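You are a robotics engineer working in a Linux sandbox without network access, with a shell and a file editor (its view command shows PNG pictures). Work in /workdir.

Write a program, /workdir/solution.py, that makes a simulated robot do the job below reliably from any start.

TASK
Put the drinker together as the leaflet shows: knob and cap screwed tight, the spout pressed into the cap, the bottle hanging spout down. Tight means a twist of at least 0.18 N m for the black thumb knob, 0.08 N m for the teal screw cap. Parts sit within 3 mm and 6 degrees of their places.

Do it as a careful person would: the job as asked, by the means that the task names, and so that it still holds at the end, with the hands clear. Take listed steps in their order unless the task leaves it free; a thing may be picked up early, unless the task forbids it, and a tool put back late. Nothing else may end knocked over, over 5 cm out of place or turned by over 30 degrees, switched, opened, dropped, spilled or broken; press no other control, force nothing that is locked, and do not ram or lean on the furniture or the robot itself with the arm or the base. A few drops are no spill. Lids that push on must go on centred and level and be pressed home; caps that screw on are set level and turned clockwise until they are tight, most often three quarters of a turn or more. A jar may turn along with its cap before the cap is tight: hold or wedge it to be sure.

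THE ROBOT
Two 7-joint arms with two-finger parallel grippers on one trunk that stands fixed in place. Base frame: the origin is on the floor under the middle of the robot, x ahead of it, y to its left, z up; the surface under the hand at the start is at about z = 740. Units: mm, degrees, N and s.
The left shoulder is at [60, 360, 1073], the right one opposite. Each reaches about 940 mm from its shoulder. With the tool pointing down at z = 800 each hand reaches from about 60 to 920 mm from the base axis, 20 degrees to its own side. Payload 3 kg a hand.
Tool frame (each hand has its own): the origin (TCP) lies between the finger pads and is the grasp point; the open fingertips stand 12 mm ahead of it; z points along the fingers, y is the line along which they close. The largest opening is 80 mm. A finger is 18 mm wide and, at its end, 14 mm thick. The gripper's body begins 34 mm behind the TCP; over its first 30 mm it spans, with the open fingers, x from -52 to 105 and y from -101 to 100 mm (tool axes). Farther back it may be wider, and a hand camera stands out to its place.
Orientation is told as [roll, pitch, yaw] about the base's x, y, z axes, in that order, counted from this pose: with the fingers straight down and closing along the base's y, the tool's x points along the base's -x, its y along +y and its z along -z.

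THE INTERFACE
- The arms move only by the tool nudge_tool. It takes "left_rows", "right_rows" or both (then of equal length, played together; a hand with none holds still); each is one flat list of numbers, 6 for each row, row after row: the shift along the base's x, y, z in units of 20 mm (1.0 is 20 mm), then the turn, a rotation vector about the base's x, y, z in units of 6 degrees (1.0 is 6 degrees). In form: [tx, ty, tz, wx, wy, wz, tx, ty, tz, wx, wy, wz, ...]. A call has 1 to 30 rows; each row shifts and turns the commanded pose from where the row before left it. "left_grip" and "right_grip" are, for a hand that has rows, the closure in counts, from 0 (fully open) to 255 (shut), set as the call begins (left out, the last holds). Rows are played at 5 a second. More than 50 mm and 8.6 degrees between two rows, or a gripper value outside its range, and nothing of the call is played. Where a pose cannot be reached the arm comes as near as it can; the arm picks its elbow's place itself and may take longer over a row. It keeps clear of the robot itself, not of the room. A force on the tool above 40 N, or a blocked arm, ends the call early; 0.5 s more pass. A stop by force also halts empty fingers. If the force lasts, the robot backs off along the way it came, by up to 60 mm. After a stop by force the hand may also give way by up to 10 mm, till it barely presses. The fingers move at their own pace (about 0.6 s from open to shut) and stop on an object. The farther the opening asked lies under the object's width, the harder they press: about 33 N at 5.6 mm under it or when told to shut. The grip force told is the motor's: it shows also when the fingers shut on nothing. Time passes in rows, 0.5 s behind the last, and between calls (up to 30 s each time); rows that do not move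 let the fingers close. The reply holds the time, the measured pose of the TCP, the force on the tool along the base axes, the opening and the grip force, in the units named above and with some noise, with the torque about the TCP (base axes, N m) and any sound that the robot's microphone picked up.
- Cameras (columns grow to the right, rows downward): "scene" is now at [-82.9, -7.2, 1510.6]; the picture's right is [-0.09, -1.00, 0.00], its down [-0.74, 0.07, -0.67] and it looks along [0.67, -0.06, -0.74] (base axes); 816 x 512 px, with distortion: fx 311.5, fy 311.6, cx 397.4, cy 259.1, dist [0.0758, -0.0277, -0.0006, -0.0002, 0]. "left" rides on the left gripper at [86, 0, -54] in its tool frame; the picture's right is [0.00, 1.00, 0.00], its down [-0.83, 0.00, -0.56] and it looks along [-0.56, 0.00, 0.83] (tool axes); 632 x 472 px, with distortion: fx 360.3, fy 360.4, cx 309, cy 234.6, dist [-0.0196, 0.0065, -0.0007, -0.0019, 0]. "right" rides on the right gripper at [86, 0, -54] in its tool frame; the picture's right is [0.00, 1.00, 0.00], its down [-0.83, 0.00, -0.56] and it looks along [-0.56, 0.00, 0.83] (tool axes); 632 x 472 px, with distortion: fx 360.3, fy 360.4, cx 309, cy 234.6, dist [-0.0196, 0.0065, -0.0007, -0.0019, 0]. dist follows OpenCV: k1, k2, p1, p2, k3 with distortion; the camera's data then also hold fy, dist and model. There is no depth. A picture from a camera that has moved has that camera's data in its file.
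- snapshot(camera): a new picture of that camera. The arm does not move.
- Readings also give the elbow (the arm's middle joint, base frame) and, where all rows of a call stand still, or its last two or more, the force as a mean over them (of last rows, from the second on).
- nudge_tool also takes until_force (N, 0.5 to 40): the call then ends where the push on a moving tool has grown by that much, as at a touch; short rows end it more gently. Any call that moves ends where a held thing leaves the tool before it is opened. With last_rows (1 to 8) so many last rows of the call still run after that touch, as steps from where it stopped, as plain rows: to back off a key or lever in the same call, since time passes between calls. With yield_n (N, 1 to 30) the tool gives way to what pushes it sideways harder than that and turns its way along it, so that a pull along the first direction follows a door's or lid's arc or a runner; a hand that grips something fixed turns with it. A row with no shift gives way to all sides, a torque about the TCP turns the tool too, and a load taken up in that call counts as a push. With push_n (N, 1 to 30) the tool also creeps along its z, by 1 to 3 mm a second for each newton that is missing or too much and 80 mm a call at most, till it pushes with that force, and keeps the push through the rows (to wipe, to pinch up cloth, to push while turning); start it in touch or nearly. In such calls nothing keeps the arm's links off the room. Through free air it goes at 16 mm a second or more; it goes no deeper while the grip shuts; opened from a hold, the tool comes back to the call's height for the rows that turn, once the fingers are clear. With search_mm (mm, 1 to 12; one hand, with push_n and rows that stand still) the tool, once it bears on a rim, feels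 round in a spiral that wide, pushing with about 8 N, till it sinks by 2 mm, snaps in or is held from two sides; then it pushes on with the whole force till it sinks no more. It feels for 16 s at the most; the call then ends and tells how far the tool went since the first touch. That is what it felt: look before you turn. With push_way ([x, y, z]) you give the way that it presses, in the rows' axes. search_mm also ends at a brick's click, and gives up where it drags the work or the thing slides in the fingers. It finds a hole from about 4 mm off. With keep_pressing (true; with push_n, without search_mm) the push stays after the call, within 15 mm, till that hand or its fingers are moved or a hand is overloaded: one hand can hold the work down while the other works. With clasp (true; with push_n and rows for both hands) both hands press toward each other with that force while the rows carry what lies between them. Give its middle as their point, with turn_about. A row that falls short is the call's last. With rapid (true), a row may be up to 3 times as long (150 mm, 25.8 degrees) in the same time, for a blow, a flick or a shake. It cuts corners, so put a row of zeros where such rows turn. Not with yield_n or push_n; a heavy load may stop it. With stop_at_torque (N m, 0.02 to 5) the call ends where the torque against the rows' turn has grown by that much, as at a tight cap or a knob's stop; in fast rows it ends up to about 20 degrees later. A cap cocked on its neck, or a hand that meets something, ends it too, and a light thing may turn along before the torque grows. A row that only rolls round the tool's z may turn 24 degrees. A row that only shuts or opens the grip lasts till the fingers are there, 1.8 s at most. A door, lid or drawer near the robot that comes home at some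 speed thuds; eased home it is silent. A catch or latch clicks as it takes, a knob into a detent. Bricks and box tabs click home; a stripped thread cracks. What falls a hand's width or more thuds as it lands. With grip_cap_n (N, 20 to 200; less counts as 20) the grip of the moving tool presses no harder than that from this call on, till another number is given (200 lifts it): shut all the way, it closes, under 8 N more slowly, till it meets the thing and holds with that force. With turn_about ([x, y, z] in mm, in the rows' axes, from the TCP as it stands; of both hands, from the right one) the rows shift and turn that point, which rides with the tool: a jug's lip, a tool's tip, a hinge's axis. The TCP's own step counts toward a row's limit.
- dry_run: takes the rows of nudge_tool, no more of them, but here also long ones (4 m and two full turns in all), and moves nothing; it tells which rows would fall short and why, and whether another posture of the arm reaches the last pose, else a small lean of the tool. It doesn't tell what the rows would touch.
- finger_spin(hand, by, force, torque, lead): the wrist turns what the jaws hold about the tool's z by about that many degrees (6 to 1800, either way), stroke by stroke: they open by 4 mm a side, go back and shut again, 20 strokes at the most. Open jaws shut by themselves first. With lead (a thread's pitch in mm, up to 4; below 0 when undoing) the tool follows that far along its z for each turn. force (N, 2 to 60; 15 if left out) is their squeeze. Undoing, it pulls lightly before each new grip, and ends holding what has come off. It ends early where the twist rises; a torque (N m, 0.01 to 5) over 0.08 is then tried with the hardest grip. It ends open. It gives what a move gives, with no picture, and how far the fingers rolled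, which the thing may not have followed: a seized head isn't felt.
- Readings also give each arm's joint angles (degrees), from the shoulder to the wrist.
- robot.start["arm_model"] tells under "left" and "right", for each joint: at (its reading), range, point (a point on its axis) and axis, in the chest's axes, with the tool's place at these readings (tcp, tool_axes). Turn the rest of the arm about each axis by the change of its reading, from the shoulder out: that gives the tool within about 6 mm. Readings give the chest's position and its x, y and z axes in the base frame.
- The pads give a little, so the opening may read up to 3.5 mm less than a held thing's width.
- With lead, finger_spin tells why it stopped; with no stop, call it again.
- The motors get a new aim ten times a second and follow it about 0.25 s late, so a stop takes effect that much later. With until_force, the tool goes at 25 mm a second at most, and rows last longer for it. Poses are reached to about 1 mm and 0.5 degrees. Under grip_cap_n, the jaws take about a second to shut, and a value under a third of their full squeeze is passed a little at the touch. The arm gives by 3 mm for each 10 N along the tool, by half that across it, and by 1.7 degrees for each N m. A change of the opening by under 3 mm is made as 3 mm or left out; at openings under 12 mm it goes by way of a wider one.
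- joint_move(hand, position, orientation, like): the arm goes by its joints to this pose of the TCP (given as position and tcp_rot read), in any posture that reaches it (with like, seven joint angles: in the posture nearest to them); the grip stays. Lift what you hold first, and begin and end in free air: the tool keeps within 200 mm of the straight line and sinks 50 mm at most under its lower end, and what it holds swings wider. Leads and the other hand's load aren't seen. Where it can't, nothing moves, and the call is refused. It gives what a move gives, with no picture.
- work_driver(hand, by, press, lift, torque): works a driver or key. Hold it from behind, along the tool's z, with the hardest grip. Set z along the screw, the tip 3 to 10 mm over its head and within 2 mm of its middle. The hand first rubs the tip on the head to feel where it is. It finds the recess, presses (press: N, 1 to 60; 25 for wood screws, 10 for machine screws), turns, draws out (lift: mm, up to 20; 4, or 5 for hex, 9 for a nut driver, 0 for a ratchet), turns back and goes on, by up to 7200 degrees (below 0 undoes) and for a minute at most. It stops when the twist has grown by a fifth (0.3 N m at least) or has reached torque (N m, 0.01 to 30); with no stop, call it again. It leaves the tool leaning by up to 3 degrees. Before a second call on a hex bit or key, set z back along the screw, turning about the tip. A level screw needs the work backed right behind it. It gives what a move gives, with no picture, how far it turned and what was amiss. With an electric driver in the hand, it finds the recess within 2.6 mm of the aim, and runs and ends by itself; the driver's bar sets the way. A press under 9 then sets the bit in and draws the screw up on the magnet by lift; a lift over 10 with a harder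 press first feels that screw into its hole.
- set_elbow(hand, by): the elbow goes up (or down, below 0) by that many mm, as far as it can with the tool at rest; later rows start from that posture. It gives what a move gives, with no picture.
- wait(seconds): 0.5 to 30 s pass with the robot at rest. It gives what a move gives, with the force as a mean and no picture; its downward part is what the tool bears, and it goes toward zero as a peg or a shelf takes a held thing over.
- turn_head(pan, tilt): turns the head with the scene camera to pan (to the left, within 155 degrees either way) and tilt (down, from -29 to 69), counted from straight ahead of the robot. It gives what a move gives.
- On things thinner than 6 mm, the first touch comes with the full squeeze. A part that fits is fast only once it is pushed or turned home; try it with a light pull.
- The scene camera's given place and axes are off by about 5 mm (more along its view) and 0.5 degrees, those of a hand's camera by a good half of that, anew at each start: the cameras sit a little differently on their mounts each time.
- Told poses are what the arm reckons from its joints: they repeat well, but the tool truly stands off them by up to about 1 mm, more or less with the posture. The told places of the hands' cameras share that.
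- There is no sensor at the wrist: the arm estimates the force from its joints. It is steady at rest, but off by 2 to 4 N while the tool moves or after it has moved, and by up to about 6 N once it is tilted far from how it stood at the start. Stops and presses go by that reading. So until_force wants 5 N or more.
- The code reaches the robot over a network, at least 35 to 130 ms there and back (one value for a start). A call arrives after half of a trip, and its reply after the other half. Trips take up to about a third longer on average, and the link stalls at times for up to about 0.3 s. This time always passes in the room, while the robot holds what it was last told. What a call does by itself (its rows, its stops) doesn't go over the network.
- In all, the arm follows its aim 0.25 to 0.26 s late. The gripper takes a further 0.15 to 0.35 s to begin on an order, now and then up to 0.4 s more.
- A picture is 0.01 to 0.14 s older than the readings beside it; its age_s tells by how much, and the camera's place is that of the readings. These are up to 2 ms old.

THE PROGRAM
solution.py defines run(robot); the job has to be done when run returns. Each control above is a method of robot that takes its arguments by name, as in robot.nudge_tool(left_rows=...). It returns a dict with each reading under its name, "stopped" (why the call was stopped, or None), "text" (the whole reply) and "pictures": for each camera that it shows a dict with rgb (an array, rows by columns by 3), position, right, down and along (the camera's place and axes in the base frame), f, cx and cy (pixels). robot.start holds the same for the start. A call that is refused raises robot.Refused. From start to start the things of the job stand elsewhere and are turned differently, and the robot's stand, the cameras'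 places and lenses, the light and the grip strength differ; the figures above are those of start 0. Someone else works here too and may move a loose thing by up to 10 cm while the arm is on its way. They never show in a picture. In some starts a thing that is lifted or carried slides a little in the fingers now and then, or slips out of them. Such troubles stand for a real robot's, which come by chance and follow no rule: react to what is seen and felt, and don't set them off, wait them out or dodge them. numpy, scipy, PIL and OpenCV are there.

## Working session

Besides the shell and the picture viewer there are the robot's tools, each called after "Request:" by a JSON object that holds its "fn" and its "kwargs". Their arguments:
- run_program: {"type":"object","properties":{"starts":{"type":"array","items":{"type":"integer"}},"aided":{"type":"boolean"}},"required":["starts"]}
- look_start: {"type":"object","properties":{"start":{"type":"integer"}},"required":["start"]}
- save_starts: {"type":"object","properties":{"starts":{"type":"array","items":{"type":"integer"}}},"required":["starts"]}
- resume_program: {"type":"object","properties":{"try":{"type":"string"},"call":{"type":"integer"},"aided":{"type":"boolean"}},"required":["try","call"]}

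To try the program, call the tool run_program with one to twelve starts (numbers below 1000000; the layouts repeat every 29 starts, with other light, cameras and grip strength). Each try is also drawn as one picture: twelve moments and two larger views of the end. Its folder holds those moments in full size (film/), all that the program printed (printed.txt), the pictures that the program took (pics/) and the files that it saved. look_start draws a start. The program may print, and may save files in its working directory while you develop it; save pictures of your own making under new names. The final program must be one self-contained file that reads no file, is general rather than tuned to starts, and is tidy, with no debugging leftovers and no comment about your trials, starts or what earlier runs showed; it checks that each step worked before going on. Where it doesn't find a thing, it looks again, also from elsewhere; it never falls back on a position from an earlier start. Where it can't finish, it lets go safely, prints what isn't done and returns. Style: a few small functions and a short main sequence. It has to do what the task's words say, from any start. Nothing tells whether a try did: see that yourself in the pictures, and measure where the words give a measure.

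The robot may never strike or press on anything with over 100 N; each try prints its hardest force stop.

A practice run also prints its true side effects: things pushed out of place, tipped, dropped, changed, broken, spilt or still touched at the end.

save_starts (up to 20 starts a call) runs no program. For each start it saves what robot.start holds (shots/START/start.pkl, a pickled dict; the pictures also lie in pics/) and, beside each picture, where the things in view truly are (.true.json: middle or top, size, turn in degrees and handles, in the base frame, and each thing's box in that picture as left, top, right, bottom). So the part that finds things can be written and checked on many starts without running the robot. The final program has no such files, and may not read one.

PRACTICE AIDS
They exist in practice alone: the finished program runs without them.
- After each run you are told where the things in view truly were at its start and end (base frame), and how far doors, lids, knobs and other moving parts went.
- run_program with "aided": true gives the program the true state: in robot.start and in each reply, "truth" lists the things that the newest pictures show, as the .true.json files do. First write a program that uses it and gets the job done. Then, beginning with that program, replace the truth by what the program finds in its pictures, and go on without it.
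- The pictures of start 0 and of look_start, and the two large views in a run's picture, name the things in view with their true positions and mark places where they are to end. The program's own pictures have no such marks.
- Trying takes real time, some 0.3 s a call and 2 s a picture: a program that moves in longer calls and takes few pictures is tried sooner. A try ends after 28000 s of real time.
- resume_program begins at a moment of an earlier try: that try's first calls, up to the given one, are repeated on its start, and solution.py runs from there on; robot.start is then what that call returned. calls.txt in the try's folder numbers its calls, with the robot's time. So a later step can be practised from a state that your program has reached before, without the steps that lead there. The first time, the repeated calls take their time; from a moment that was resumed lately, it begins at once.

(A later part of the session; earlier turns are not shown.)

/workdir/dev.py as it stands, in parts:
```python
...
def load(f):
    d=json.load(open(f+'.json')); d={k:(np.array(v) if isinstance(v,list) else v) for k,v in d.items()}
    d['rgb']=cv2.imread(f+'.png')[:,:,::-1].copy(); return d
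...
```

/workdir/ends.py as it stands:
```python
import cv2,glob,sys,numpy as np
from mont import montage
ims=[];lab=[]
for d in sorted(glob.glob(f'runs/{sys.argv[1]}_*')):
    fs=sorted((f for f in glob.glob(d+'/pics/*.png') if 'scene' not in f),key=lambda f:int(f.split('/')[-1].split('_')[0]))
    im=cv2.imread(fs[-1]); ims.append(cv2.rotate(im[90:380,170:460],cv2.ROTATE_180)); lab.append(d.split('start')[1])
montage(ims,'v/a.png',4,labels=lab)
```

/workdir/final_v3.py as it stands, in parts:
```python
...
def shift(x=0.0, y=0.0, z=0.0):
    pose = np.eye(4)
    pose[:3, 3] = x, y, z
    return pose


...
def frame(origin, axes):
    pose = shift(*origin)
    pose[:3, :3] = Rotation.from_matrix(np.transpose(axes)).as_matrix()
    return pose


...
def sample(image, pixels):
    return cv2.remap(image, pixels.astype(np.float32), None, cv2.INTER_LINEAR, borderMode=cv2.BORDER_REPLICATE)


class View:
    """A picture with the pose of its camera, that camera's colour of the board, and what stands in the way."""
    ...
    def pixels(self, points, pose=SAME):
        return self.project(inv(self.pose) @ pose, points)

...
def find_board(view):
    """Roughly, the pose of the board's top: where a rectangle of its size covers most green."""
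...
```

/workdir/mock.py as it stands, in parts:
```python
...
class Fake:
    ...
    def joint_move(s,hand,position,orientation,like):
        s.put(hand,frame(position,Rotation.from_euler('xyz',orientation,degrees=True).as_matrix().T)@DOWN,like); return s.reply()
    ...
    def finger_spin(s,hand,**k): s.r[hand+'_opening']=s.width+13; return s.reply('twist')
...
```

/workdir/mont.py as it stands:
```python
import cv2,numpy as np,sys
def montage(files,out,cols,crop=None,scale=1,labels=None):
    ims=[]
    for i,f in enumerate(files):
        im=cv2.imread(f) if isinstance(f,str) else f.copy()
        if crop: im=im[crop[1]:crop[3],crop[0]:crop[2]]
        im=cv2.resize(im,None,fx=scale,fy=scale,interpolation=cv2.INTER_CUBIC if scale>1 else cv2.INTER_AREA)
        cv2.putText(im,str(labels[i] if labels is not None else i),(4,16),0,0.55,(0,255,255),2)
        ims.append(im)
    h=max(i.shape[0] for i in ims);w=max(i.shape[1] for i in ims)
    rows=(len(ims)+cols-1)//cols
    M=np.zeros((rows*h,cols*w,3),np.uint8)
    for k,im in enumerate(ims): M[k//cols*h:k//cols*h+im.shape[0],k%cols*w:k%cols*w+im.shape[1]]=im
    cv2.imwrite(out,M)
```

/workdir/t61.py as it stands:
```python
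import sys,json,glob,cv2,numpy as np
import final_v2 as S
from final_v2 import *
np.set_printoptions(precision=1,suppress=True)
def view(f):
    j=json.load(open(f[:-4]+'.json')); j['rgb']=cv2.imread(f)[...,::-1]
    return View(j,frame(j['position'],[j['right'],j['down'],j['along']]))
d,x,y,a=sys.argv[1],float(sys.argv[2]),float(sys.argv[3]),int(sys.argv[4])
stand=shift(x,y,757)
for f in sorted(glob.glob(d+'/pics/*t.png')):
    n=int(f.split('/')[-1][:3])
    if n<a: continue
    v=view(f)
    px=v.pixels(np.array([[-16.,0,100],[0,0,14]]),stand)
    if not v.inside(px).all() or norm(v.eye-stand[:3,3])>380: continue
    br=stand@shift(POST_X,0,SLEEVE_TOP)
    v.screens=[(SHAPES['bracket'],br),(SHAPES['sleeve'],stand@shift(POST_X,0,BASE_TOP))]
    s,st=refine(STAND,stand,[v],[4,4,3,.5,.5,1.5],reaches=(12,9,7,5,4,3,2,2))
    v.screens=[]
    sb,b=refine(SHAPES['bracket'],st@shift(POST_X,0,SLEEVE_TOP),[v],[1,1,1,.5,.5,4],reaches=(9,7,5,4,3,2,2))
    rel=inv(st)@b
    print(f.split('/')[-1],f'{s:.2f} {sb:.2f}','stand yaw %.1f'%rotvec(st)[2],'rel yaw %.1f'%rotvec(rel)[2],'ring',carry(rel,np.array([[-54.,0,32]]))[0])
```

Request:
{"fn": "run_program", "kwargs": {"starts": [502,507,511,516,520,524,529,533,538,543,547,552]}}

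```text
start 502: the program ran to its end; ended at 877 s after 369 calls; force stops 0; side effects: none; picture: runs/036_start502/film.png
truly, at the start (base frame, mm): steel drip dish middle [515.0, 0.0, 764.0], turned -112.0 degrees; square wooden sleeve middle [577.0, 156.0, 785.0], turned -7.0 degrees; ring bracket middle [625.0, 416.0, 766.0], turned 135.0 degrees; drinker bottle middle [686.0, -127.0, 807.0], turned -46.0 degrees; black thumb knob middle [730.0, 319.0, 765.0], turned -107.0 degrees; teal screw cap middle [539.0, -163.0, 769.0], turned -36.0 degrees; steel spout middle [760.0, -35.0, 765.0], turned -164.0 degrees; drinker stand middle [623.0, 60.0, 814.0], turned -90.0 degrees
truly, at the end (base frame, mm): steel drip dish middle [607.0, 59.0, 778.0], turned 172.0 degrees; ring bracket middle [628.0, 60.0, 843.0], turned -91.0 degrees; drinker bottle middle [608.0, 60.0, 889.0], turned -22.0 degrees; black thumb knob middle [661.0, 59.0, 867.0], turned -147.0 degrees; steel spout middle [608.0, 60.0, 815.0], turned 154.0 degrees
The drinker is put together.

start 507: the program ran to its end; ended at 1287 s after 517 calls; force stops 0; side effects: drinker bottle is still touched; drinker spout is still touched; picture: runs/036_start507/film.png
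truly, at the start (base frame, mm): steel drip dish middle [534.0, 261.0, 764.0], turned 4.0 degrees; square wooden sleeve middle [582.0, 351.0, 785.0], turned -73.0 degrees; ring bracket middle [535.0, 148.0, 766.0], turned -170.0 degrees; drinker bottle middle [677.0, -199.0, 807.0], turned 165.0 degrees; black thumb knob middle [669.0, 329.0, 765.0], turned -121.0 degrees; teal screw cap middle [701.0, 121.0, 769.0], turned 60.0 degrees; steel spout middle [767.0, -80.0, 765.0], turned -86.0 degrees; drinker stand middle [623.0, 10.0, 814.0], turned -90.0 degrees; drinker kit board middle [623.0, 10.0, 759.0], turned -90.0 degrees
truly, at the end (base frame, mm): steel drip dish middle [607.0, 10.0, 778.0], turned -147.0 degrees; square wooden sleeve middle [661.0, 10.0, 799.0], turned 179.0 degrees; ring bracket middle [628.0, 10.0, 843.0], turned -91.0 degrees; drinker bottle middle [621.0, 405.0, 950.0], turned 145.0 degrees; black thumb knob middle [661.0, 10.0, 867.0], turned 169.0 degrees; teal screw cap middle [621.0, 405.0, 901.0], turned -88.0 degrees; steel spout middle [580.0, -194.0, 1023.0], turned -92.0 degrees; drinker stand middle [623.0, 10.0, 814.0], turned -91.0 degrees; drinker kit board middle [623.0, 10.0, 759.0], turned -90.0 degrees; drinker leaflet middle [914.0, 110.0, 873.0], turned -87.0 degrees
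Trouble: the fingers met something on their way to the dish
Trouble: the other hand cannot take the spout
Trouble: the other hand cannot take the spout
Trouble: the other hand cannot take the spout
Trouble: the other hand cannot take the spout
Trouble: the other hand cannot take the spout
Trouble: the other hand cannot take the spout
Trouble: the other hand cannot take the spout
Trouble: the other hand cannot take the spout
Trouble: the other hand cannot take the spout
Trouble: the other hand cannot take the spout
Trouble: the other hand cannot take the spout
Trouble: the other hand cannot take the spout
Trouble: the other hand cannot take the spout
Trouble: the other hand cannot take the spout
Trouble: the other hand cannot take the spout
Trouble: the other hand cannot take the spout
Trouble: the other hand cannot take the spout
Trouble: the other hand cannot take the spout
Trouble: the other hand cannot take the spout
Trouble: the other hand cannot take the spout
Not done: press the spout into the cap, hang the bottle, clear the hands

start 511: the program ran to its end; ended at 170 s after 131 calls; force stops 0; side effects: none; picture: runs/036_start511/film.png
truly, at the start (base frame, mm): steel drip dish middle [571.0, 176.0, 764.0], turned -108.0 degrees; square wooden sleeve middle [434.0, -29.0, 785.0], turned -95.0 degrees; ring bracket middle [658.0, 353.0, 766.0], turned -97.0 degrees; drinker bottle middle [577.0, -128.0, 807.0], turned -86.0 degrees; black thumb knob middle [577.0, 349.0, 765.0], turned 2.0 degrees; teal screw cap middle [705.0, -125.0, 769.0], turned 90.0 degrees; steel spout middle [704.0, 80.0, 765.0], turned 11.0 degrees; drinker stand middle [573.0, 60.0, 814.0], turned -90.0 degrees; drinker kit board middle [573.0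, 60.0, 759.0], turned -90.0 degrees; drinker leaflet middle [871.0, 100.0, 873.0], turned -98.0 degrees
truly, at the end (base frame, mm): steel drip dish middle [571.0, 176.0, 764.0], turned -108.0 degrees; square wooden sleeve middle [434.0, -29.0, 785.0], turned -95.0 degrees; ring bracket middle [658.0, 353.0, 766.0], turned -97.0 degrees; drinker bottle middle [577.0, -128.0, 807.0], turned -86.0 degrees; black thumb knob middle [577.0, 349.0, 765.0], turned 2.0 degrees; teal screw cap middle [705.0, -125.0, 769.0], turned 90.0 degrees; steel spout middle [704.0, 80.0, 765.0], turned 11.0 degrees
Trouble: the board was not found
Trouble: the board was not found
Trouble: the board was not found
Trouble: the board was not found
Trouble: the board was not found
Trouble: the board was not found
Trouble: the board was not found
Trouble: the board was not found
Trouble: the board was not found
Trouble: the board was not found
Not done: find the kit, set the dish into its ring, slide the sleeve over the post, set the bracket on the post, screw the knob tight, screw the cap tight, press the spout into the cap, hang the bottle

start 516: the program ran to its end; ended at 995 s after 447 calls; force stops 0; side effects: none; picture: runs/036_start516/film.png
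truly, at the start (base frame, mm): steel drip dish middle [397.0, 2.0, 764.0], turned 62.0 degrees; square wooden sleeve middle [666.0, 203.0, 785.0], turned 123.0 degrees; ring bracket middle [553.0, 359.0, 766.0], turned 75.0 degrees; drinker bottle middle [385.0, 90.0, 807.0], turned -47.0 degrees; black thumb knob middle [667.0, -121.0, 765.0], turned -111.0 degrees; teal screw cap middle [481.0, -180.0, 769.0], turned -134.0 degrees; steel spout middle [431.0, -258.0, 765.0], turned 119.0 degrees; drinker stand middle [523.0, 10.0, 814.0], turned -90.0 degrees; drinker kit board middle [523.0, 10.0, 759.0], turned -90.0 degrees; drinker leaflet middle [820.0, -14.0, 873.0], turned -83.0 degrees
truly, at the end (base frame, mm): steel drip dish middle [507.0, 9.0, 778.0], turned 137.0 degrees; square wooden sleeve middle [561.0, 9.0, 799.0], turned -91.0 degrees; ring bracket middle [528.0, 10.0, 843.0], turned -90.0 degrees; drinker bottle middle [507.0, 10.0, 889.0], turned 15.0 degrees; black thumb knob middle [561.0, 10.0, 867.0], turned -117.0 degrees
Trouble: there is no way to take the spout
The drinker is put together.

start 520: the program ran to its end; ended at 977 s after 410 calls; force stops 0; side effects: none; picture: runs/036_start520/film.png
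truly, at the start (base frame, mm): steel drip dish middle [682.0, 0.0, 764.0], turned 162.0 degrees; square wooden sleeve middle [629.0, 380.0, 785.0], turned 87.0 degrees; ring bracket middle [544.0, 198.0, 766.0], turned 54.0 degrees; drinker bottle middle [609.0, -272.0, 807.0], turned 45.0 degrees; black thumb knob middle [546.0, -34.0, 765.0], turned -113.0 degrees; teal screw cap middle [634.0, -109.0, 769.0], turned 135.0 degrees; steel spout middle [507.0, -188.0, 765.0], turned -164.0 degrees; drinker stand middle [573.0, 60.0, 814.0], turned -90.0 degrees; drinker kit board middle [573.0, 60.0, 759.0], turned -90.0 degrees; drinker leaflet middle [889.0, 39.0, 873.0], turned -97.0 degrees
truly, at the end (base frame, mm): steel drip dish middle [557.0, 60.0, 778.0], turned -65.0 degrees; square wooden sleeve middle [611.0, 59.0, 799.0], turned 89.0 degrees; ring bracket middle [578.0, 60.0, 843.0], turned -91.0 degrees; drinker bottle middle [557.0, 61.0, 889.0], turned -138.0 degrees; black thumb knob middle [611.0, 60.0, 867.0], turned -27.0 degrees; steel spout middle [557.0, 61.0, 815.0], turned 175.0 degrees
Trouble: the knob is no longer where it was
The drinker is put together.

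start 524: the program ran to its end; ended at 929 s after 395 calls; force stops 0; side effects: none; picture: runs/036_start524/film.png
truly, at the start (base frame, mm): steel drip dish middle [454.0, 42.0, 764.0], turned -76.0 degrees; square wooden sleeve middle [619.0, -171.0, 785.0], turned -112.0 degrees; ring bracket middle [478.0, 249.0, 766.0], turned -64.0 degrees; drinker bottle middle [465.0, -106.0, 807.0], turned -60.0 degrees; black thumb knob middle [707.0, 212.0, 765.0], turned 126.0 degrees; teal screw cap middle [669.0, -11.0, 769.0], turned -162.0 degrees; steel spout middle [445.0, -19.0, 765.0], turned 105.0 degrees; drinker stand middle [573.0, 10.0, 814.0], turned -90.0 degrees; drinker kit board middle [573.0, 10.0, 759.0], turned -90.0 degrees; drinker leaflet middle [861.0, 27.0, 873.0], turned -96.0 degrees
truly, at the end (base frame, mm): steel drip dish middle [557.0, 11.0, 778.0], turned -167.0 degrees; square wooden sleeve middle [611.0, 10.0, 799.0], turned -1.0 degrees; ring bracket middle [578.0, 10.0, 843.0], turned -91.0 degrees; drinker bottle middle [557.0, 11.0, 889.0], turned 38.0 degrees; black thumb knob middle [611.0, 10.0, 867.0], turned 66.0 degrees; steel spout middle [557.0, 11.0, 815.0], turned 131.0 degrees
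The drinker is put together.

start 529: the program ran to its end; ended at 1075 s after 486 calls; force stops 0; side effects: none; picture: runs/036_start529/film.png
truly, at the start (base frame, mm): steel drip dish middle [583.0, 239.0, 764.0], turned 153.0 degrees; square wooden sleeve middle [523.0, -150.0, 785.0], turned -149.0 degrees; ring bracket middle [424.0, 246.0, 766.0], turned -112.0 degrees; drinker bottle middle [378.0, 33.0, 807.0], turned -113.0 degrees; black thumb knob middle [516.0, 311.0, 765.0], turned -142.0 degrees; teal screw cap middle [521.0, 94.0, 769.0], turned -70.0 degrees; steel spout middle [589.0, -287.0, 765.0], turned 10.0 degrees; drinker stand middle [523.0, 10.0, 814.0], turned -90.0 degrees; drinker kit board middle [523.0, 10.0, 759.0], turned -90.0 degrees; drinker leaflet middle [813.0, -2.0, 873.0], turned -89.0 degrees
truly, at the end (base frame, mm): steel drip dish middle [506.0, 10.0, 778.0], turned 52.0 degrees; square wooden sleeve middle [561.0, 10.0, 799.0], turned 179.0 degrees; ring bracket middle [528.0, 10.0, 843.0], turned -91.0 degrees; drinker bottle middle [507.0, 10.0, 889.0], turned 79.0 degrees; black thumb knob middle [561.0, 10.0, 867.0], turned 149.0 degrees; steel spout middle [507.0, 10.0, 815.0], turned -28.0 degrees
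Trouble: the dish slipped out of the fingers
Trouble: the spout slipped out of the fingers
The drinker is put together.

start 533: the program ran to its end; ended at 1066 s after 462 calls; force stops 0; side effects: none; picture: runs/036_start533/film.png
truly, at the start (base frame, mm): steel drip dish middle [733.0, 5.0, 764.0], turned 96.0 degrees; square wooden sleeve middle [750.0, -143.0, 785.0], turned -148.0 degrees; ring bracket middle [629.0, 300.0, 766.0], turned -171.0 degrees; drinker bottle middle [677.0, 76.0, 807.0], turned -163.0 degrees; black thumb knob middle [754.0, 228.0, 765.0], turned 122.0 degrees; teal screw cap middle [686.0, -327.0, 769.0], turned -141.0 degrees; steel spout middle [517.0, -76.0, 765.0], turned -143.0 degrees; drinker stand middle [623.0, -40.0, 814.0], turned -90.0 degrees; drinker kit board middle [623.0, -40.0, 759.0], turned -90.0 degrees; drinker leaflet middle [912.0, -143.0, 873.0], turned -87.0 degrees
truly, at the end (base frame, mm): steel drip dish middle [608.0, -40.0, 778.0], turned -98.0 degrees; square wooden sleeve middle [662.0, -40.0, 799.0], turned 90.0 degrees; ring bracket middle [629.0, -40.0, 843.0], turned -90.0 degrees; drinker bottle middle [608.0, -40.0, 889.0], turned 133.0 degrees; black thumb knob middle [661.0, -40.0, 867.0], turned 80.0 degrees; steel spout middle [608.0, -40.0, 815.0], turned 116.0 degrees
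Trouble: the stand is no longer where it was
The drinker is put together.

start 538: the program ran to its end; ended at 891 s after 372 calls; force stops 0; side effects: none; picture: runs/036_start538/film.png
truly, at the start (base frame, mm): steel drip dish middle [394.0, 71.0, 764.0], turned 160.0 degrees; square wooden sleeve middle [473.0, 248.0, 785.0], turned -5.0 degrees; ring bracket middle [592.0, 165.0, 766.0], turned 150.0 degrees; drinker bottle middle [431.0, -252.0, 807.0], turned 110.0 degrees; black thumb knob middle [518.0, -2.0, 765.0], turned -162.0 degrees; teal screw cap middle [630.0, -98.0, 769.0], turned 64.0 degrees; steel spout middle [373.0, -122.0, 765.0], turned -131.0 degrees; drinker stand middle [523.0, -90.0, 814.0], turned -90.0 degrees; drinker kit board middle [523.0, -90.0, 759.0], turned -90.0 degrees; drinker leaflet middle [815.0, -172.0, 873.0], turned -90.0 degrees
truly, at the end (base frame, mm): steel drip dish middle [508.0, -89.0, 778.0], turned 85.0 degrees; square wooden sleeve middle [562.0, -90.0, 799.0], turned -91.0 degrees; ring bracket middle [529.0, -90.0, 843.0], turned -91.0 degrees; drinker bottle middle [507.0, -89.0, 889.0], turned -176.0 degrees; black thumb knob middle [561.0, -90.0, 867.0], turned -154.0 degrees; steel spout middle [507.0, -89.0, 815.0], turned 129.0 degrees
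The drinker is put together.

start 543: the program ran to its end; ended at 1694 s after 822 calls; force stops 0; side effects: none; picture: runs/036_start543/film.png
truly, at the start (base frame, mm): steel drip dish middle [726.0, 96.0, 764.0], turned 94.0 degrees; square wooden sleeve middle [644.0, 191.0, 785.0], turned 71.0 degrees; ring bracket middle [562.0, 237.0, 773.0], turned -174.0 degrees; drinker bottle middle [702.0, -198.0, 807.0], turned -94.0 degrees; black thumb knob middle [817.0, 272.0, 748.0], turned 109.0 degrees; teal screw cap middle [508.0, -196.0, 769.0], turned 120.0 degrees; steel spout middle [621.0, -201.0, 765.0], turned 73.0 degrees; drinker stand middle [623.0, 10.0, 814.0], turned -90.0 degrees; drinker kit board middle [623.0, 10.0, 759.0], turned -90.0 degrees; drinker leaflet middle [910.0, -41.0, 873.0], turned -93.0 degrees
truly, at the end (base frame, mm): steel drip dish middle [607.0, 10.0, 778.0], turned -56.0 degrees; square wooden sleeve middle [661.0, 10.0, 799.0], turned -2.0 degrees; ring bracket middle [628.0, 11.0, 843.0], turned -93.0 degrees; drinker bottle middle [702.0, -198.0, 807.0], turned -94.0 degrees; black thumb knob middle [661.0, 10.0, 868.0], turned 67.0 degrees; teal screw cap middle [508.0, -196.0, 769.0], turned 120.0 degrees; steel spout middle [622.0, -201.0, 765.0], turned -15.0 degrees
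Trouble: the bracket is no longer where it was
Trouble: the knob does not sit well
Trouble: the knob does not come tight
Trouble: the knob was not found
Trouble: the knob was not found
Trouble: the knob was not found
Trouble: the knob was not found
Trouble: the knob was not found
Trouble: the knob was not found
Trouble: the knob was not found
Trouble: the knob was not found
Not done: screw the knob tight, screw the cap tight, press the spout into the cap, hang the bottle

start 547: the program ran to its end; ended at 1095 s after 465 calls; force stops 0; side effects: none; picture: runs/036_start547/film.png
truly, at the start (base frame, mm): steel drip dish middle [588.0, 74.0, 764.0], turned -156.0 degrees; square wooden sleeve middle [464.0, 219.0, 785.0], turned -131.0 degrees; ring bracket middle [319.0, 174.0, 760.0], turned -59.0 degrees; drinker bottle middle [325.0, -13.0, 807.0], turned 147.0 degrees; black thumb knob middle [418.0, 295.0, 765.0], turned 83.0 degrees; teal screw cap middle [355.0, -146.0, 769.0], turned -134.0 degrees; steel spout middle [504.0, -112.0, 765.0], turned 67.0 degrees; drinker stand middle [473.0, 10.0, 814.0], turned -90.0 degrees; drinker kit board middle [473.0, 10.0, 759.0], turned -90.0 degrees; drinker leaflet middle [762.0, 99.0, 873.0], turned -91.0 degrees
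truly, at the end (base frame, mm): steel drip dish middle [456.0, 11.0, 778.0], turned 83.0 degrees; ring bracket middle [478.0, 10.0, 843.0], turned -91.0 degrees; drinker bottle middle [457.0, 10.0, 889.0], turned -131.0 degrees; black thumb knob middle [511.0, 9.0, 867.0], turned 13.0 degrees; steel spout middle [457.0, 10.0, 815.0], turned 137.0 degrees
The drinker is put together.

start 552: the program ran to its end; ended at 960 s after 401 calls; force stops 0; side effects: none; picture: runs/036_start552/film.png
truly, at the start (base frame, mm): steel drip dish middle [434.0, 132.0, 764.0], turned 58.0 degrees; square wooden sleeve middle [404.0, -116.0, 785.0], turned -90.0 degrees; ring bracket middle [592.0, 301.0, 766.0], turned -96.0 degrees; drinker bottle middle [461.0, -187.0, 807.0], turned -41.0 degrees; black thumb knob middle [619.0, -47.0, 765.0], turned -31.0 degrees; teal screw cap middle [388.0, 47.0, 769.0], turned 22.0 degrees; steel spout middle [658.0, -209.0, 765.0], turned 23.0 degrees; drinker stand middle [523.0, -40.0, 814.0], turned -90.0 degrees; drinker kit board middle [523.0, -40.0, 759.0], turned -90.0 degrees; drinker leaflet middle [832.0, -20.0, 873.0], turned -96.0 degrees
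truly, at the end (base frame, mm): steel drip dish middle [506.0, -39.0, 778.0], turned -63.0 degrees; square wooden sleeve middle [561.0, -41.0, 799.0], turned 179.0 degrees; ring bracket middle [528.0, -40.0, 843.0], turned -91.0 degrees; drinker bottle middle [508.0, -40.0, 889.0], turned -22.0 degrees; black thumb knob middle [561.0, -40.0, 867.0], turned -53.0 degrees; steel spout middle [508.0, -40.0, 815.0], turned 101.0 degrees
The drinker is put together.
```

```bash
cd /workdir && python3 ends.py 036 && python3 t62.py 036
```

```text
036_start502 0.48 0.61 bracket yaw -0.9 ring [-15.8   0.1 102. ] bottle off [ 1.4 -0.6 -0.5] tilt 0.6
036_start507 0.25 0.18 bracket yaw -2.1 ring [-14.7   0.3 101.7] bottle off [-1.8  1.8  0.9] tilt 1.1
036_start511 0.19 0.33 bracket yaw -0.3 ring [-16.6  -0.6 102.4] bottle off [ 0.5 -0.7 -1.3] tilt 0.7
036_start516 0.41 0.64 bracket yaw 0.1 ring [-15.7  -0.2 102. ] bottle off [-0.4  0.3 -2.3] tilt 0.3
036_start520 0.51 0.68 bracket yaw -0.4 ring [-15.7   0.  101.5] bottle off [ 0.1  0.3 -2.8] tilt 0.1
036_start524 0.53 0.75 bracket yaw -0.1 ring [-15.8  -0.2 101.9] bottle off [ 0.3  0.1 -2.5] tilt 0.1
036_start529 0.47 0.75 bracket yaw 0.1 ring [-15.5  -0.3 102.4] bottle off [-0.  -0.4 -1.1] tilt 0.1
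036_start533 0.53 0.60 bracket yaw -0.8 ring [-16.    0.2 101.7] bottle off [ 1.3  0.1 -0.9] tilt 0.4
036_start538 0.57 0.68 bracket yaw -0.6 ring [-16.2  -0.1 102. ] bottle off [-0.1 -0.2 -0.9] tilt 0.2
036_start543 0.03 0.04 bracket yaw 0.0 ring [-15.4   0.3 102.5] bottle off [0.4 0.3 0.6] tilt 0.3
036_start547 0.52 0.62 bracket yaw -0.7 ring [-15.6  -0.3 101.6] bottle off [ 0.7 -0.5 -1.2] tilt 0.7
036_start552 0.52 0.76 bracket yaw -0.2 ring [-15.6   0.1 103.2] bottle off [ 1.3 -0.2 -0.2] tilt 0.2
```

View /workdir/v/a.png

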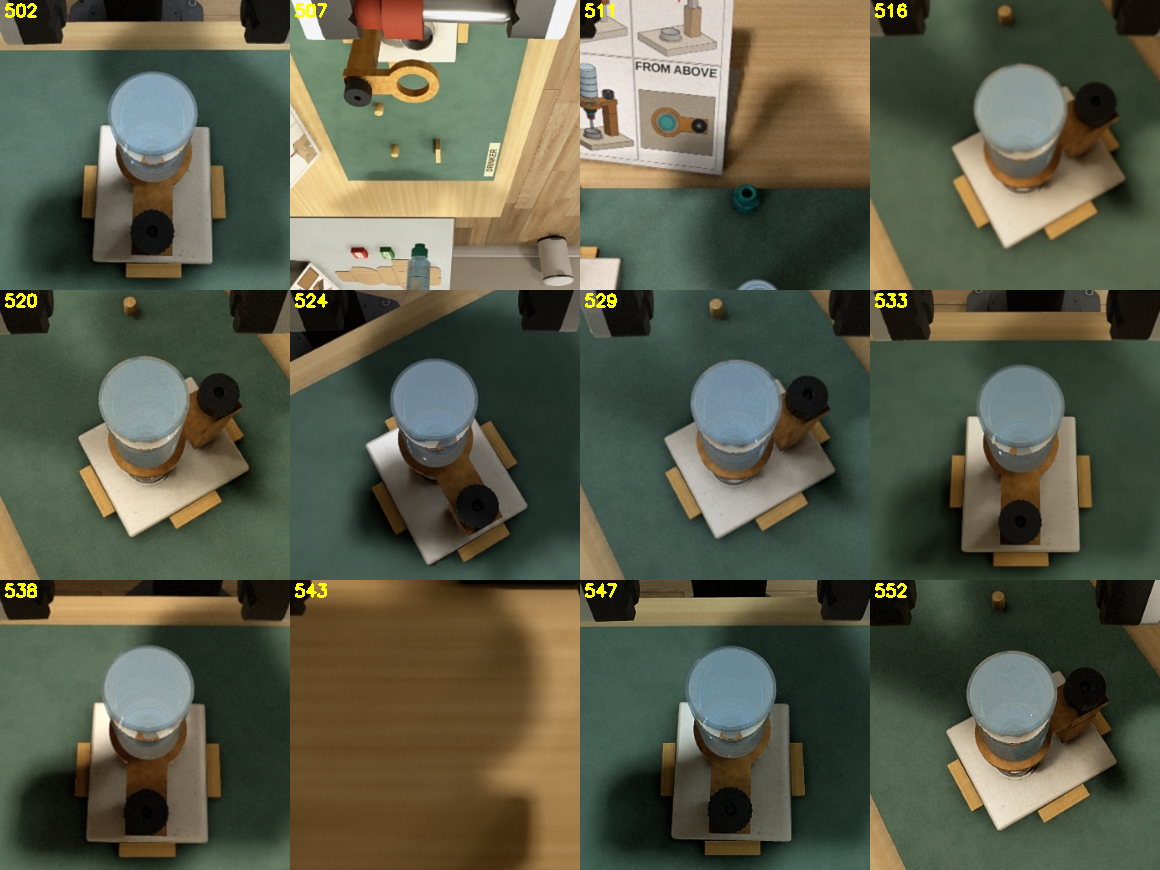

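```bash
cd /workdir && ls runs/036_start511/pics | grep png | head -20 | paste -sd' '; python3 - <<'P'
import cv2,glob,json,numpy as np
from final_v3 import *
from mont import montage
fs=sorted(glob.glob('runs/036_start511/pics/*scene.png'))[:7]
ims=[]
for f in fs:
    j=json.load(open(f[:-4]+'.json')); j['rgb']=cv2.imread(f)[...,::-1]
    v=View(j,frame(j['position'],[j['right'],j['down'],j['along']]))
    s,b=find_board(v); 
    true=shift(573,60,757)
    px=v.pixels(np.stack(np.meshgrid(range(-130,131,10),range(-370,371,10),0),-1).reshape(-1,3),true)
    col=sample(v.log,px[None])[0]
    print(f[-13:],round(s,2),b[:3,3].round(),'g-r',np.percentile(col[:,1]-col[:,0],[10,50,90]).round(2),'g-b',np.percentile(col[:,1]-col[:,2],[10,50,90]).round(2),np.exp(np.median(col,0)).round()-6)
    r,g,bl=np.moveaxis(v.log,-1,0)
    if len(ims)<4: ims+= [cv2.imread(f), np.dstack([np.uint8(255*((g>r+.06)&(g>bl+.06)))]*3)]
montage(ims,'v/a.png',2)
P
```

```text
000_left.png 000_right.png 000_scene.png 002_scene.png 004_scene.png 006_scene.png 008_scene.png 010_scene.png 012_scene.png 015_scene.png 017_scene.png 019_scene.png 021_scene.png 023_scene.png 025_scene.png 028_scene.png 030_scene.png 032_scene.png 034_scene.png 036_scene.png
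000_scene.png 0.35 [579.  64. 757.] g-r [-0.23  0.05  0.09] g-b [0.22 0.26 0.38] [90. 94. 70.]
002_scene.png 0.31 [579.  64. 757.] g-r [-0.23  0.05  0.07] g-b [0.21 0.25 0.3 ] [92. 96. 73.]
004_scene.png 0.31 [579.  64. 757.] g-r [-0.23  0.05  0.07] g-b [0.22 0.25 0.3 ] [92. 96. 73.]
006_scene.png 0.31 [579.  60. 757.] g-r [-0.23  0.05  0.07] g-b [0.21 0.25 0.3 ] [92. 96. 73.]
008_scene.png 0.32 [579.  68. 757.] g-r [-0.23  0.05  0.07] g-b [0.21 0.25 0.3 ] [92. 96. 73.]
010_scene.png 0.31 [580.  64. 757.] g-r [-0.23  0.05  0.07] g-b [0.21 0.25 0.3 ] [92. 96. 73.]
012_scene.png 0.31 [579.  64. 757.] g-r [-0.23  0.05  0.07] g-b [0.21 0.25 0.3 ] [92. 96. 73.]
```

View /workdir/v/a.png

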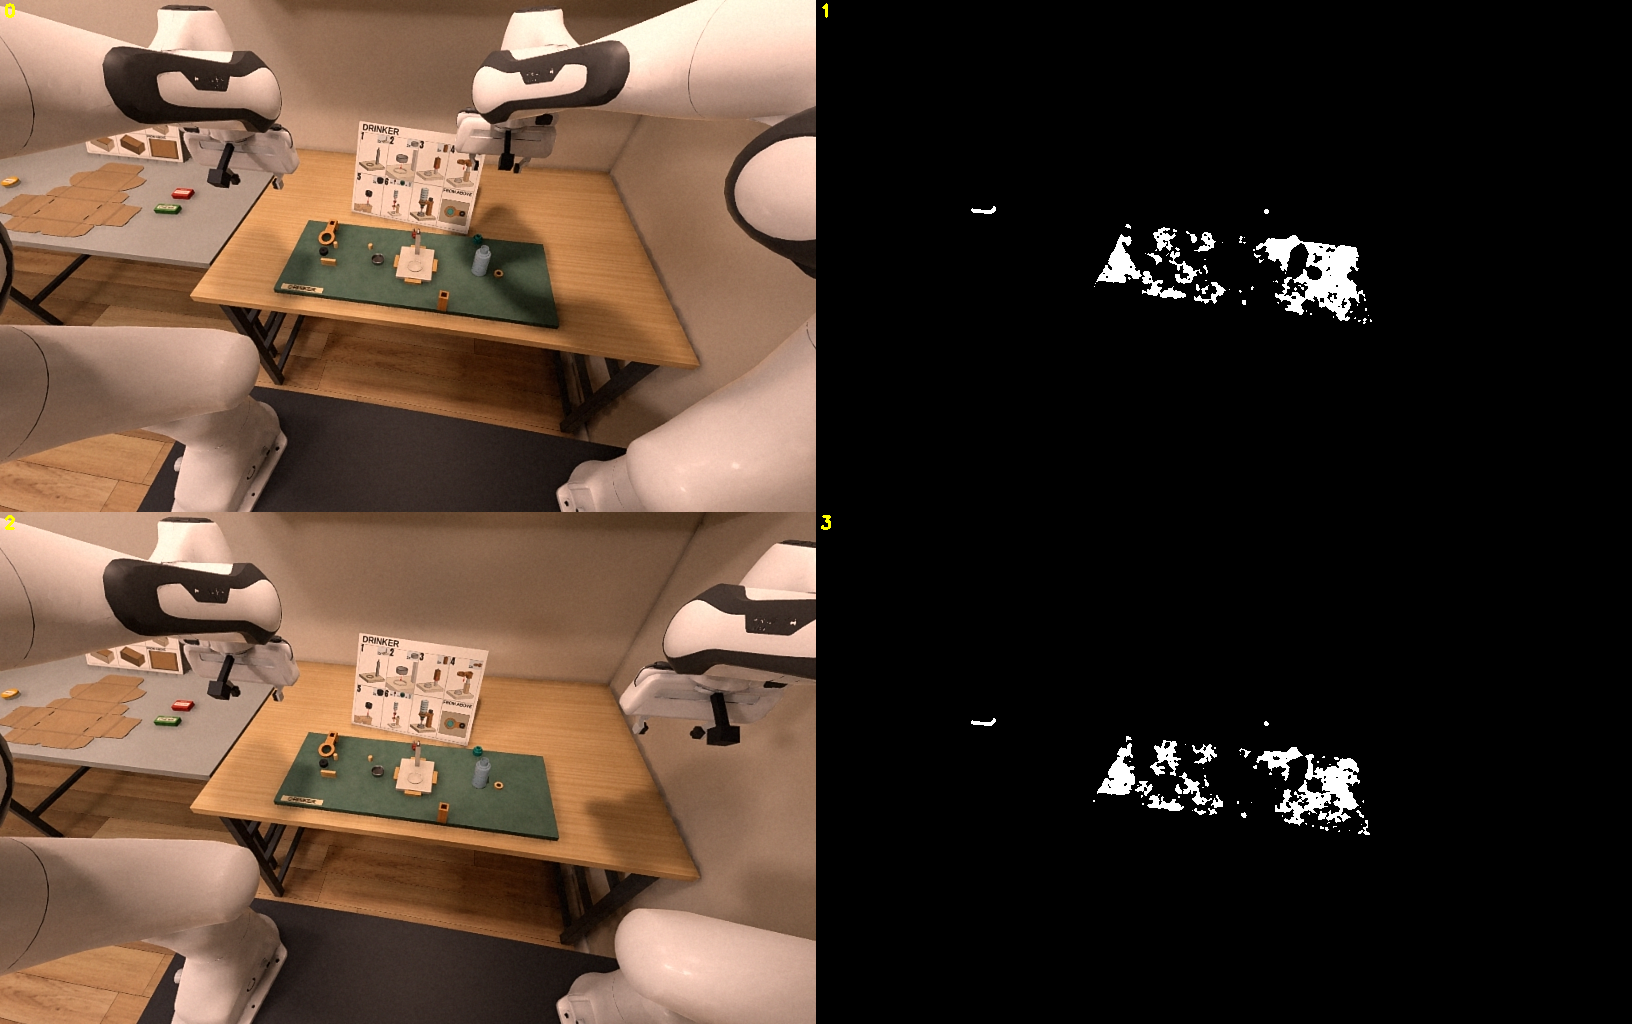

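```bash
cd /workdir && awk '{ if ($4=="finger_spin") printf "#%s:%.0f ", $1, $2-t; t=$2 }' runs/036_start543/calls.txt; echo; ls runs/036_start543/pics | grep png | sed 's/.png//' | sed -n 40,90p | paste -sd' '; python3 t61.py runs/036_start543 623 10 180 | head -30; ls runs/036_start507/pics | grep png | sed 's/.png//' | tail -50 | paste -sd' '
```

```text
#247:50 #249:52 #251:51 #253:52 #255:51 #257:52 #259:6 
176_left 180_left 187_right 193_right 198_right 207_right 210_right 215_left 218_right 223_left 229_left 235_left 241_left 247_left 254_left 257_left 263_left 266_right 270_left 273_left 278_left 305_left 308_left 313_left 316_right 320_left 324_left 327_left 331_right 334_left 337_right 340_left 344_right 347_right 350_right 354_left 357_right 360_left 363_right 367_right 372_right 377_left 381_right 386_right 391_right 394_left 398_right 401_left 404_right 408_right 412_right
198_right.png 0.71 0.21 stand yaw 0.1 rel yaw -0.0 ring [-16.7   0.3 101.3]
207_right.png 0.65 0.66 stand yaw -0.0 rel yaw 0.4 ring [-16.5   0.  100.7]
210_right.png 0.67 0.68 stand yaw 0.2 rel yaw -0.3 ring [-16.6   0.2 101.8]
247_left.png 0.38 0.25 stand yaw 0.9 rel yaw -0.9 ring [-15.8   0.7 101. ]
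254_left.png 0.75 0.58 stand yaw 0.2 rel yaw -0.3 ring [-16.    0.1 101.5]
257_left.png 0.71 0.66 stand yaw 0.2 rel yaw -0.4 ring [-16.1  -0.4 101.1]
270_left.png 0.79 0.67 stand yaw 0.1 rel yaw 0.1 ring [-16.1   0.3 102.2]
273_left.png 0.72 0.68 stand yaw 0.0 rel yaw 0.1 ring [-16.2  -0.4 101.1]
278_left.png 0.38 0.23 stand yaw 0.1 rel yaw -1.1 ring [-17.7   2.  102.7]
305_left.png 0.53 0.64 stand yaw -0.7 rel yaw -1.8 ring [-15.8   1.5 101.3]
308_left.png 0.70 0.59 stand yaw -0.7 rel yaw -1.7 ring [-15.7   1.9 101.9]
320_left.png 0.70 0.71 stand yaw -0.7 rel yaw -1.8 ring [-16.    1.2 101.7]
324_left.png 0.60 0.71 stand yaw -0.7 rel yaw -1.6 ring [-15.9   1.5 101.8]
235_left 241_left 247_left 251_left 259_left 262_left 266_left 288_left 291_left 294_left 297_right 301_right 304_right 308_left 311_right 315_left 318_left 324_right 331_right 336_right 339_right 350_right 357_right 362_left 376_right 379_right 382_right 385_right 390_right 397_right 401_right 404_right 421_right 424_right 441_right 444_right 447_right 464_right 467_right 484_right 487_right 490_right 507_right 510_right 526_right 530_right 533_right 549_right 553_right 569_right
```

```bash
cd /workdir && python3 - <<'P'
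import cv2,glob,numpy as np
from mont import montage
d='runs/036_start543/pics/'
fs=['241_left','247_left','254_left','257_left','270_left','273_left','278_left','305_left','308_left','320_left','324_left','327_left']
g=lambda im:np.uint8(255*(im/255.)**0.6)
montage([g(cv2.imread(d+f+'.png')[70:430,120:500]) for f in fs],'v/a.png',4,labels=fs)
d='runs/036_start507/pics/'
fs=['376_right','379_right','382_right','385_right','390_right','397_right','401_right','404_right','421_right','424_right','441_right','444_right']
montage([cv2.imread(d+f+'.png')[70:430,120:500] for f in fs],'v/b.png',4,labels=fs)
P
sed -n 215,265p runs/036_start543/calls.txt | awk '{print $1,$2,$4}' | paste -sd' ' | fold -w 200
```

```text
215 398.9 joint_move 216 400.9 nudge_tool 217 402.0 nudge_tool 218 403.2 nudge_tool 219 404.6 joint_move 220 405.7 wait 221 405.8 snapshot 222 409.7 joint_move 223 410.7 wait 224 410.8 snapshot 225 41
2.7 nudge_tool 226 413.7 nudge_tool 227 417.8 joint_move 228 418.9 wait 229 418.9 snapshot 230 421.9 joint_move 231 423.0 wait 232 423.1 snapshot 233 427.3 joint_move 234 428.6 joint_move 235 429.7 wa
it 236 429.7 snapshot 237 435.0 joint_move 238 436.0 wait 239 436.1 snapshot 240 439.3 nudge_tool 241 444.4 joint_move 242 445.5 wait 243 445.6 snapshot 244 446.6 joint_move 245 448.4 nudge_tool 246 4
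49.5 nudge_tool 247 499.7 finger_spin 248 500.5 joint_move 249 552.2 finger_spin 250 553.0 joint_move 251 603.9 finger_spin 252 604.7 joint_move 253 656.3 finger_spin 254 657.0 joint_move 255 708.3 fi
nger_spin 256 709.2 joint_move 257 760.8 finger_spin 258 761.6 joint_move 259 767.6 finger_spin 260 768.4 joint_move 261 769.6 nudge_tool 262 773.5 joint_move 263 774.5 wait 264 774.6 snapshot 265 777
.7 joint_move
```

View /workdir/v/a.png

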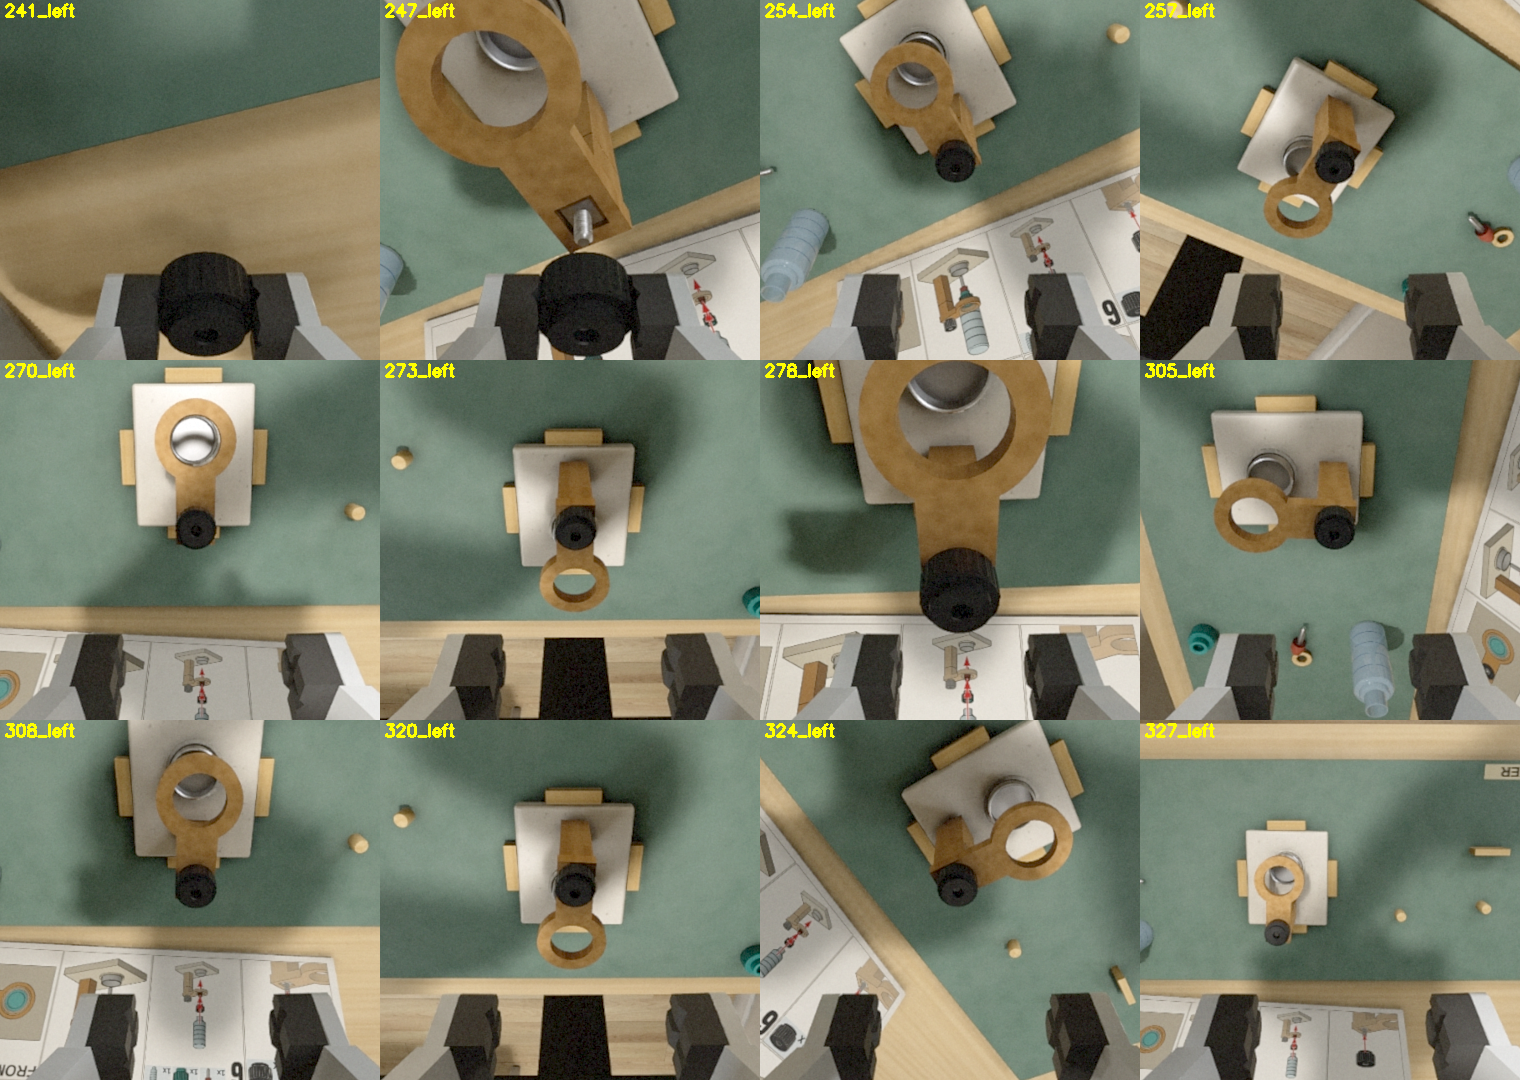

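View /workdir/v/b.png

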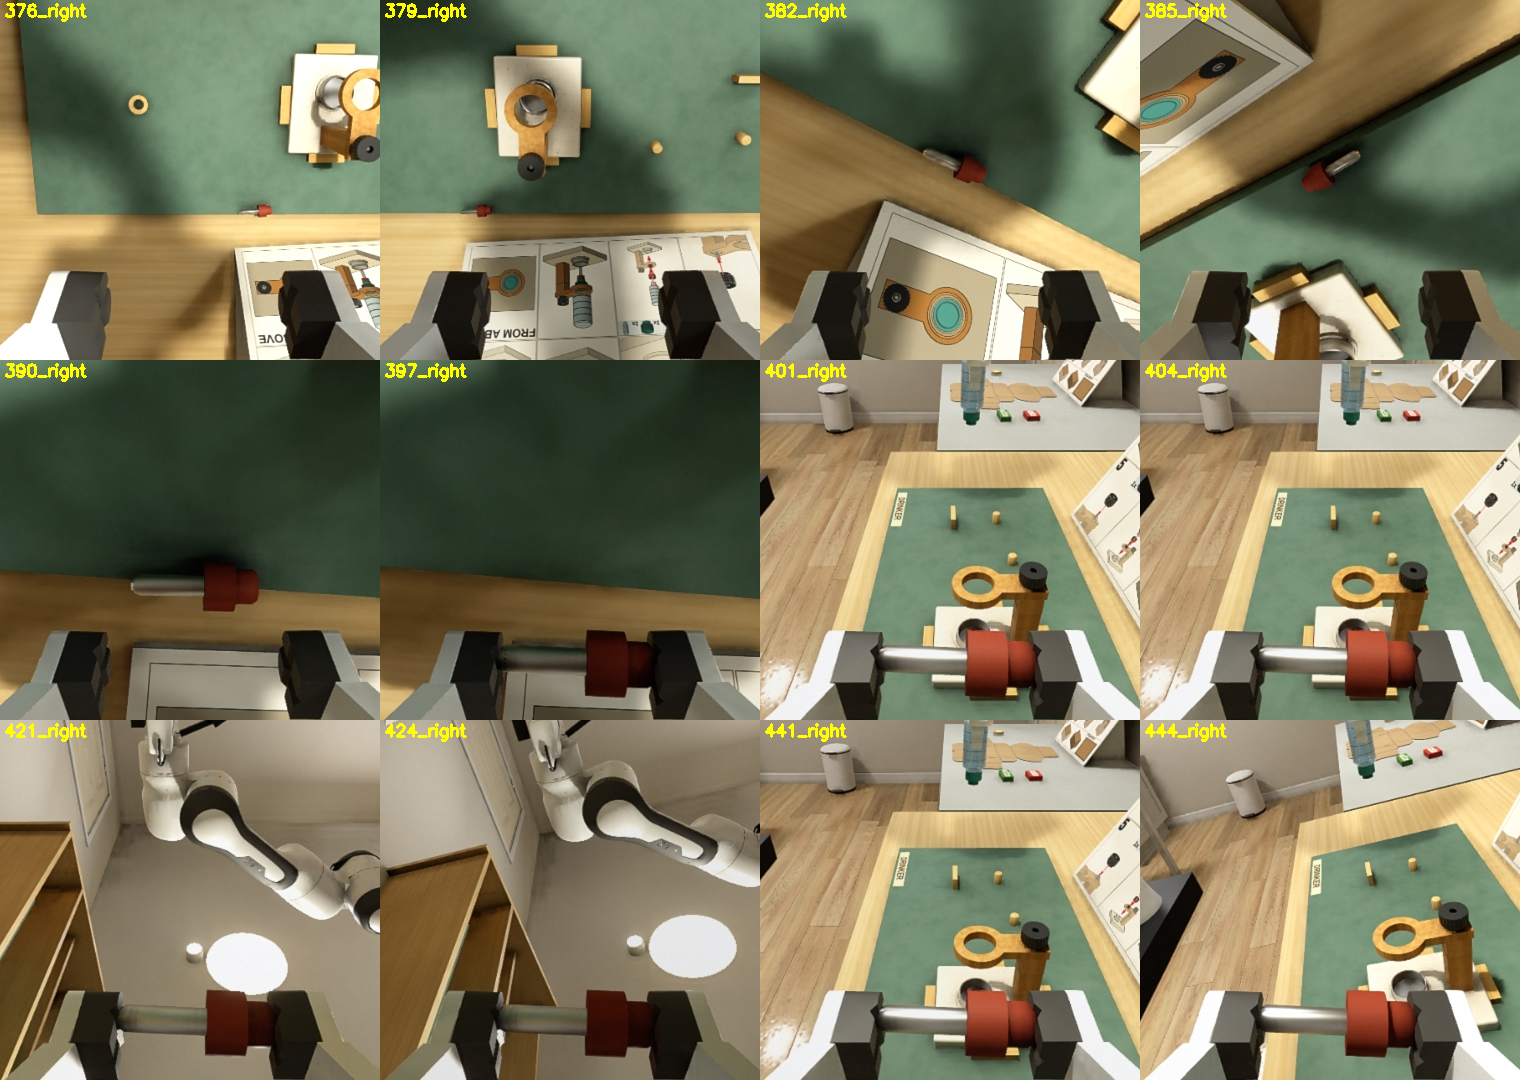

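```bash
cd /workdir && cat > probe.py <<'P'
import numpy as np
def show(tag, r):
    t={x['name']:x for x in r.get('truth') or []}
    print(tag, *[r.get('left_'+k) for k in ('position','tcp_rot','ft_force','moment','opening','gripper_force')], r.get('stopped'),
          [(n[-7:], t[n]['centre'], t[n]['yaw'], t[n]['tilt']) for n in ('ring bracket','drinker stand','black thumb knob') if n in t],
          [l for l in r.get('text','').split('\n') if 'rolled' in l or 'strokes' in l or 'heard' in l])
    return r
def centre(robot,r,p):
    return robot.joint_move(hand='left',position=p,orientation=[0,0,r['left_tcp_rot'][2]],like=r['left_joint angles'])
P
cat probe.py > solution.py; cat >> solution.py <<'P'
def run(robot):
    r=show('start', robot.start); p=r['left_position'][:2]+[876.5]
    for by, tq in [(720,.24)]*5:
        r=show('spin',robot.finger_spin(hand='left', by=by, torque=tq, lead=1)); r=centre(robot,r,p)
    r=show('hard',robot.finger_spin(hand='left', by=60, torque=.24, lead=1, force=30)); r=centre(robot,r,p)
    r=show('hard',robot.finger_spin(hand='left', by=60, torque=.24, lead=1, force=60)); r=centre(robot,r,p)
P
```

```text
(no output)
```

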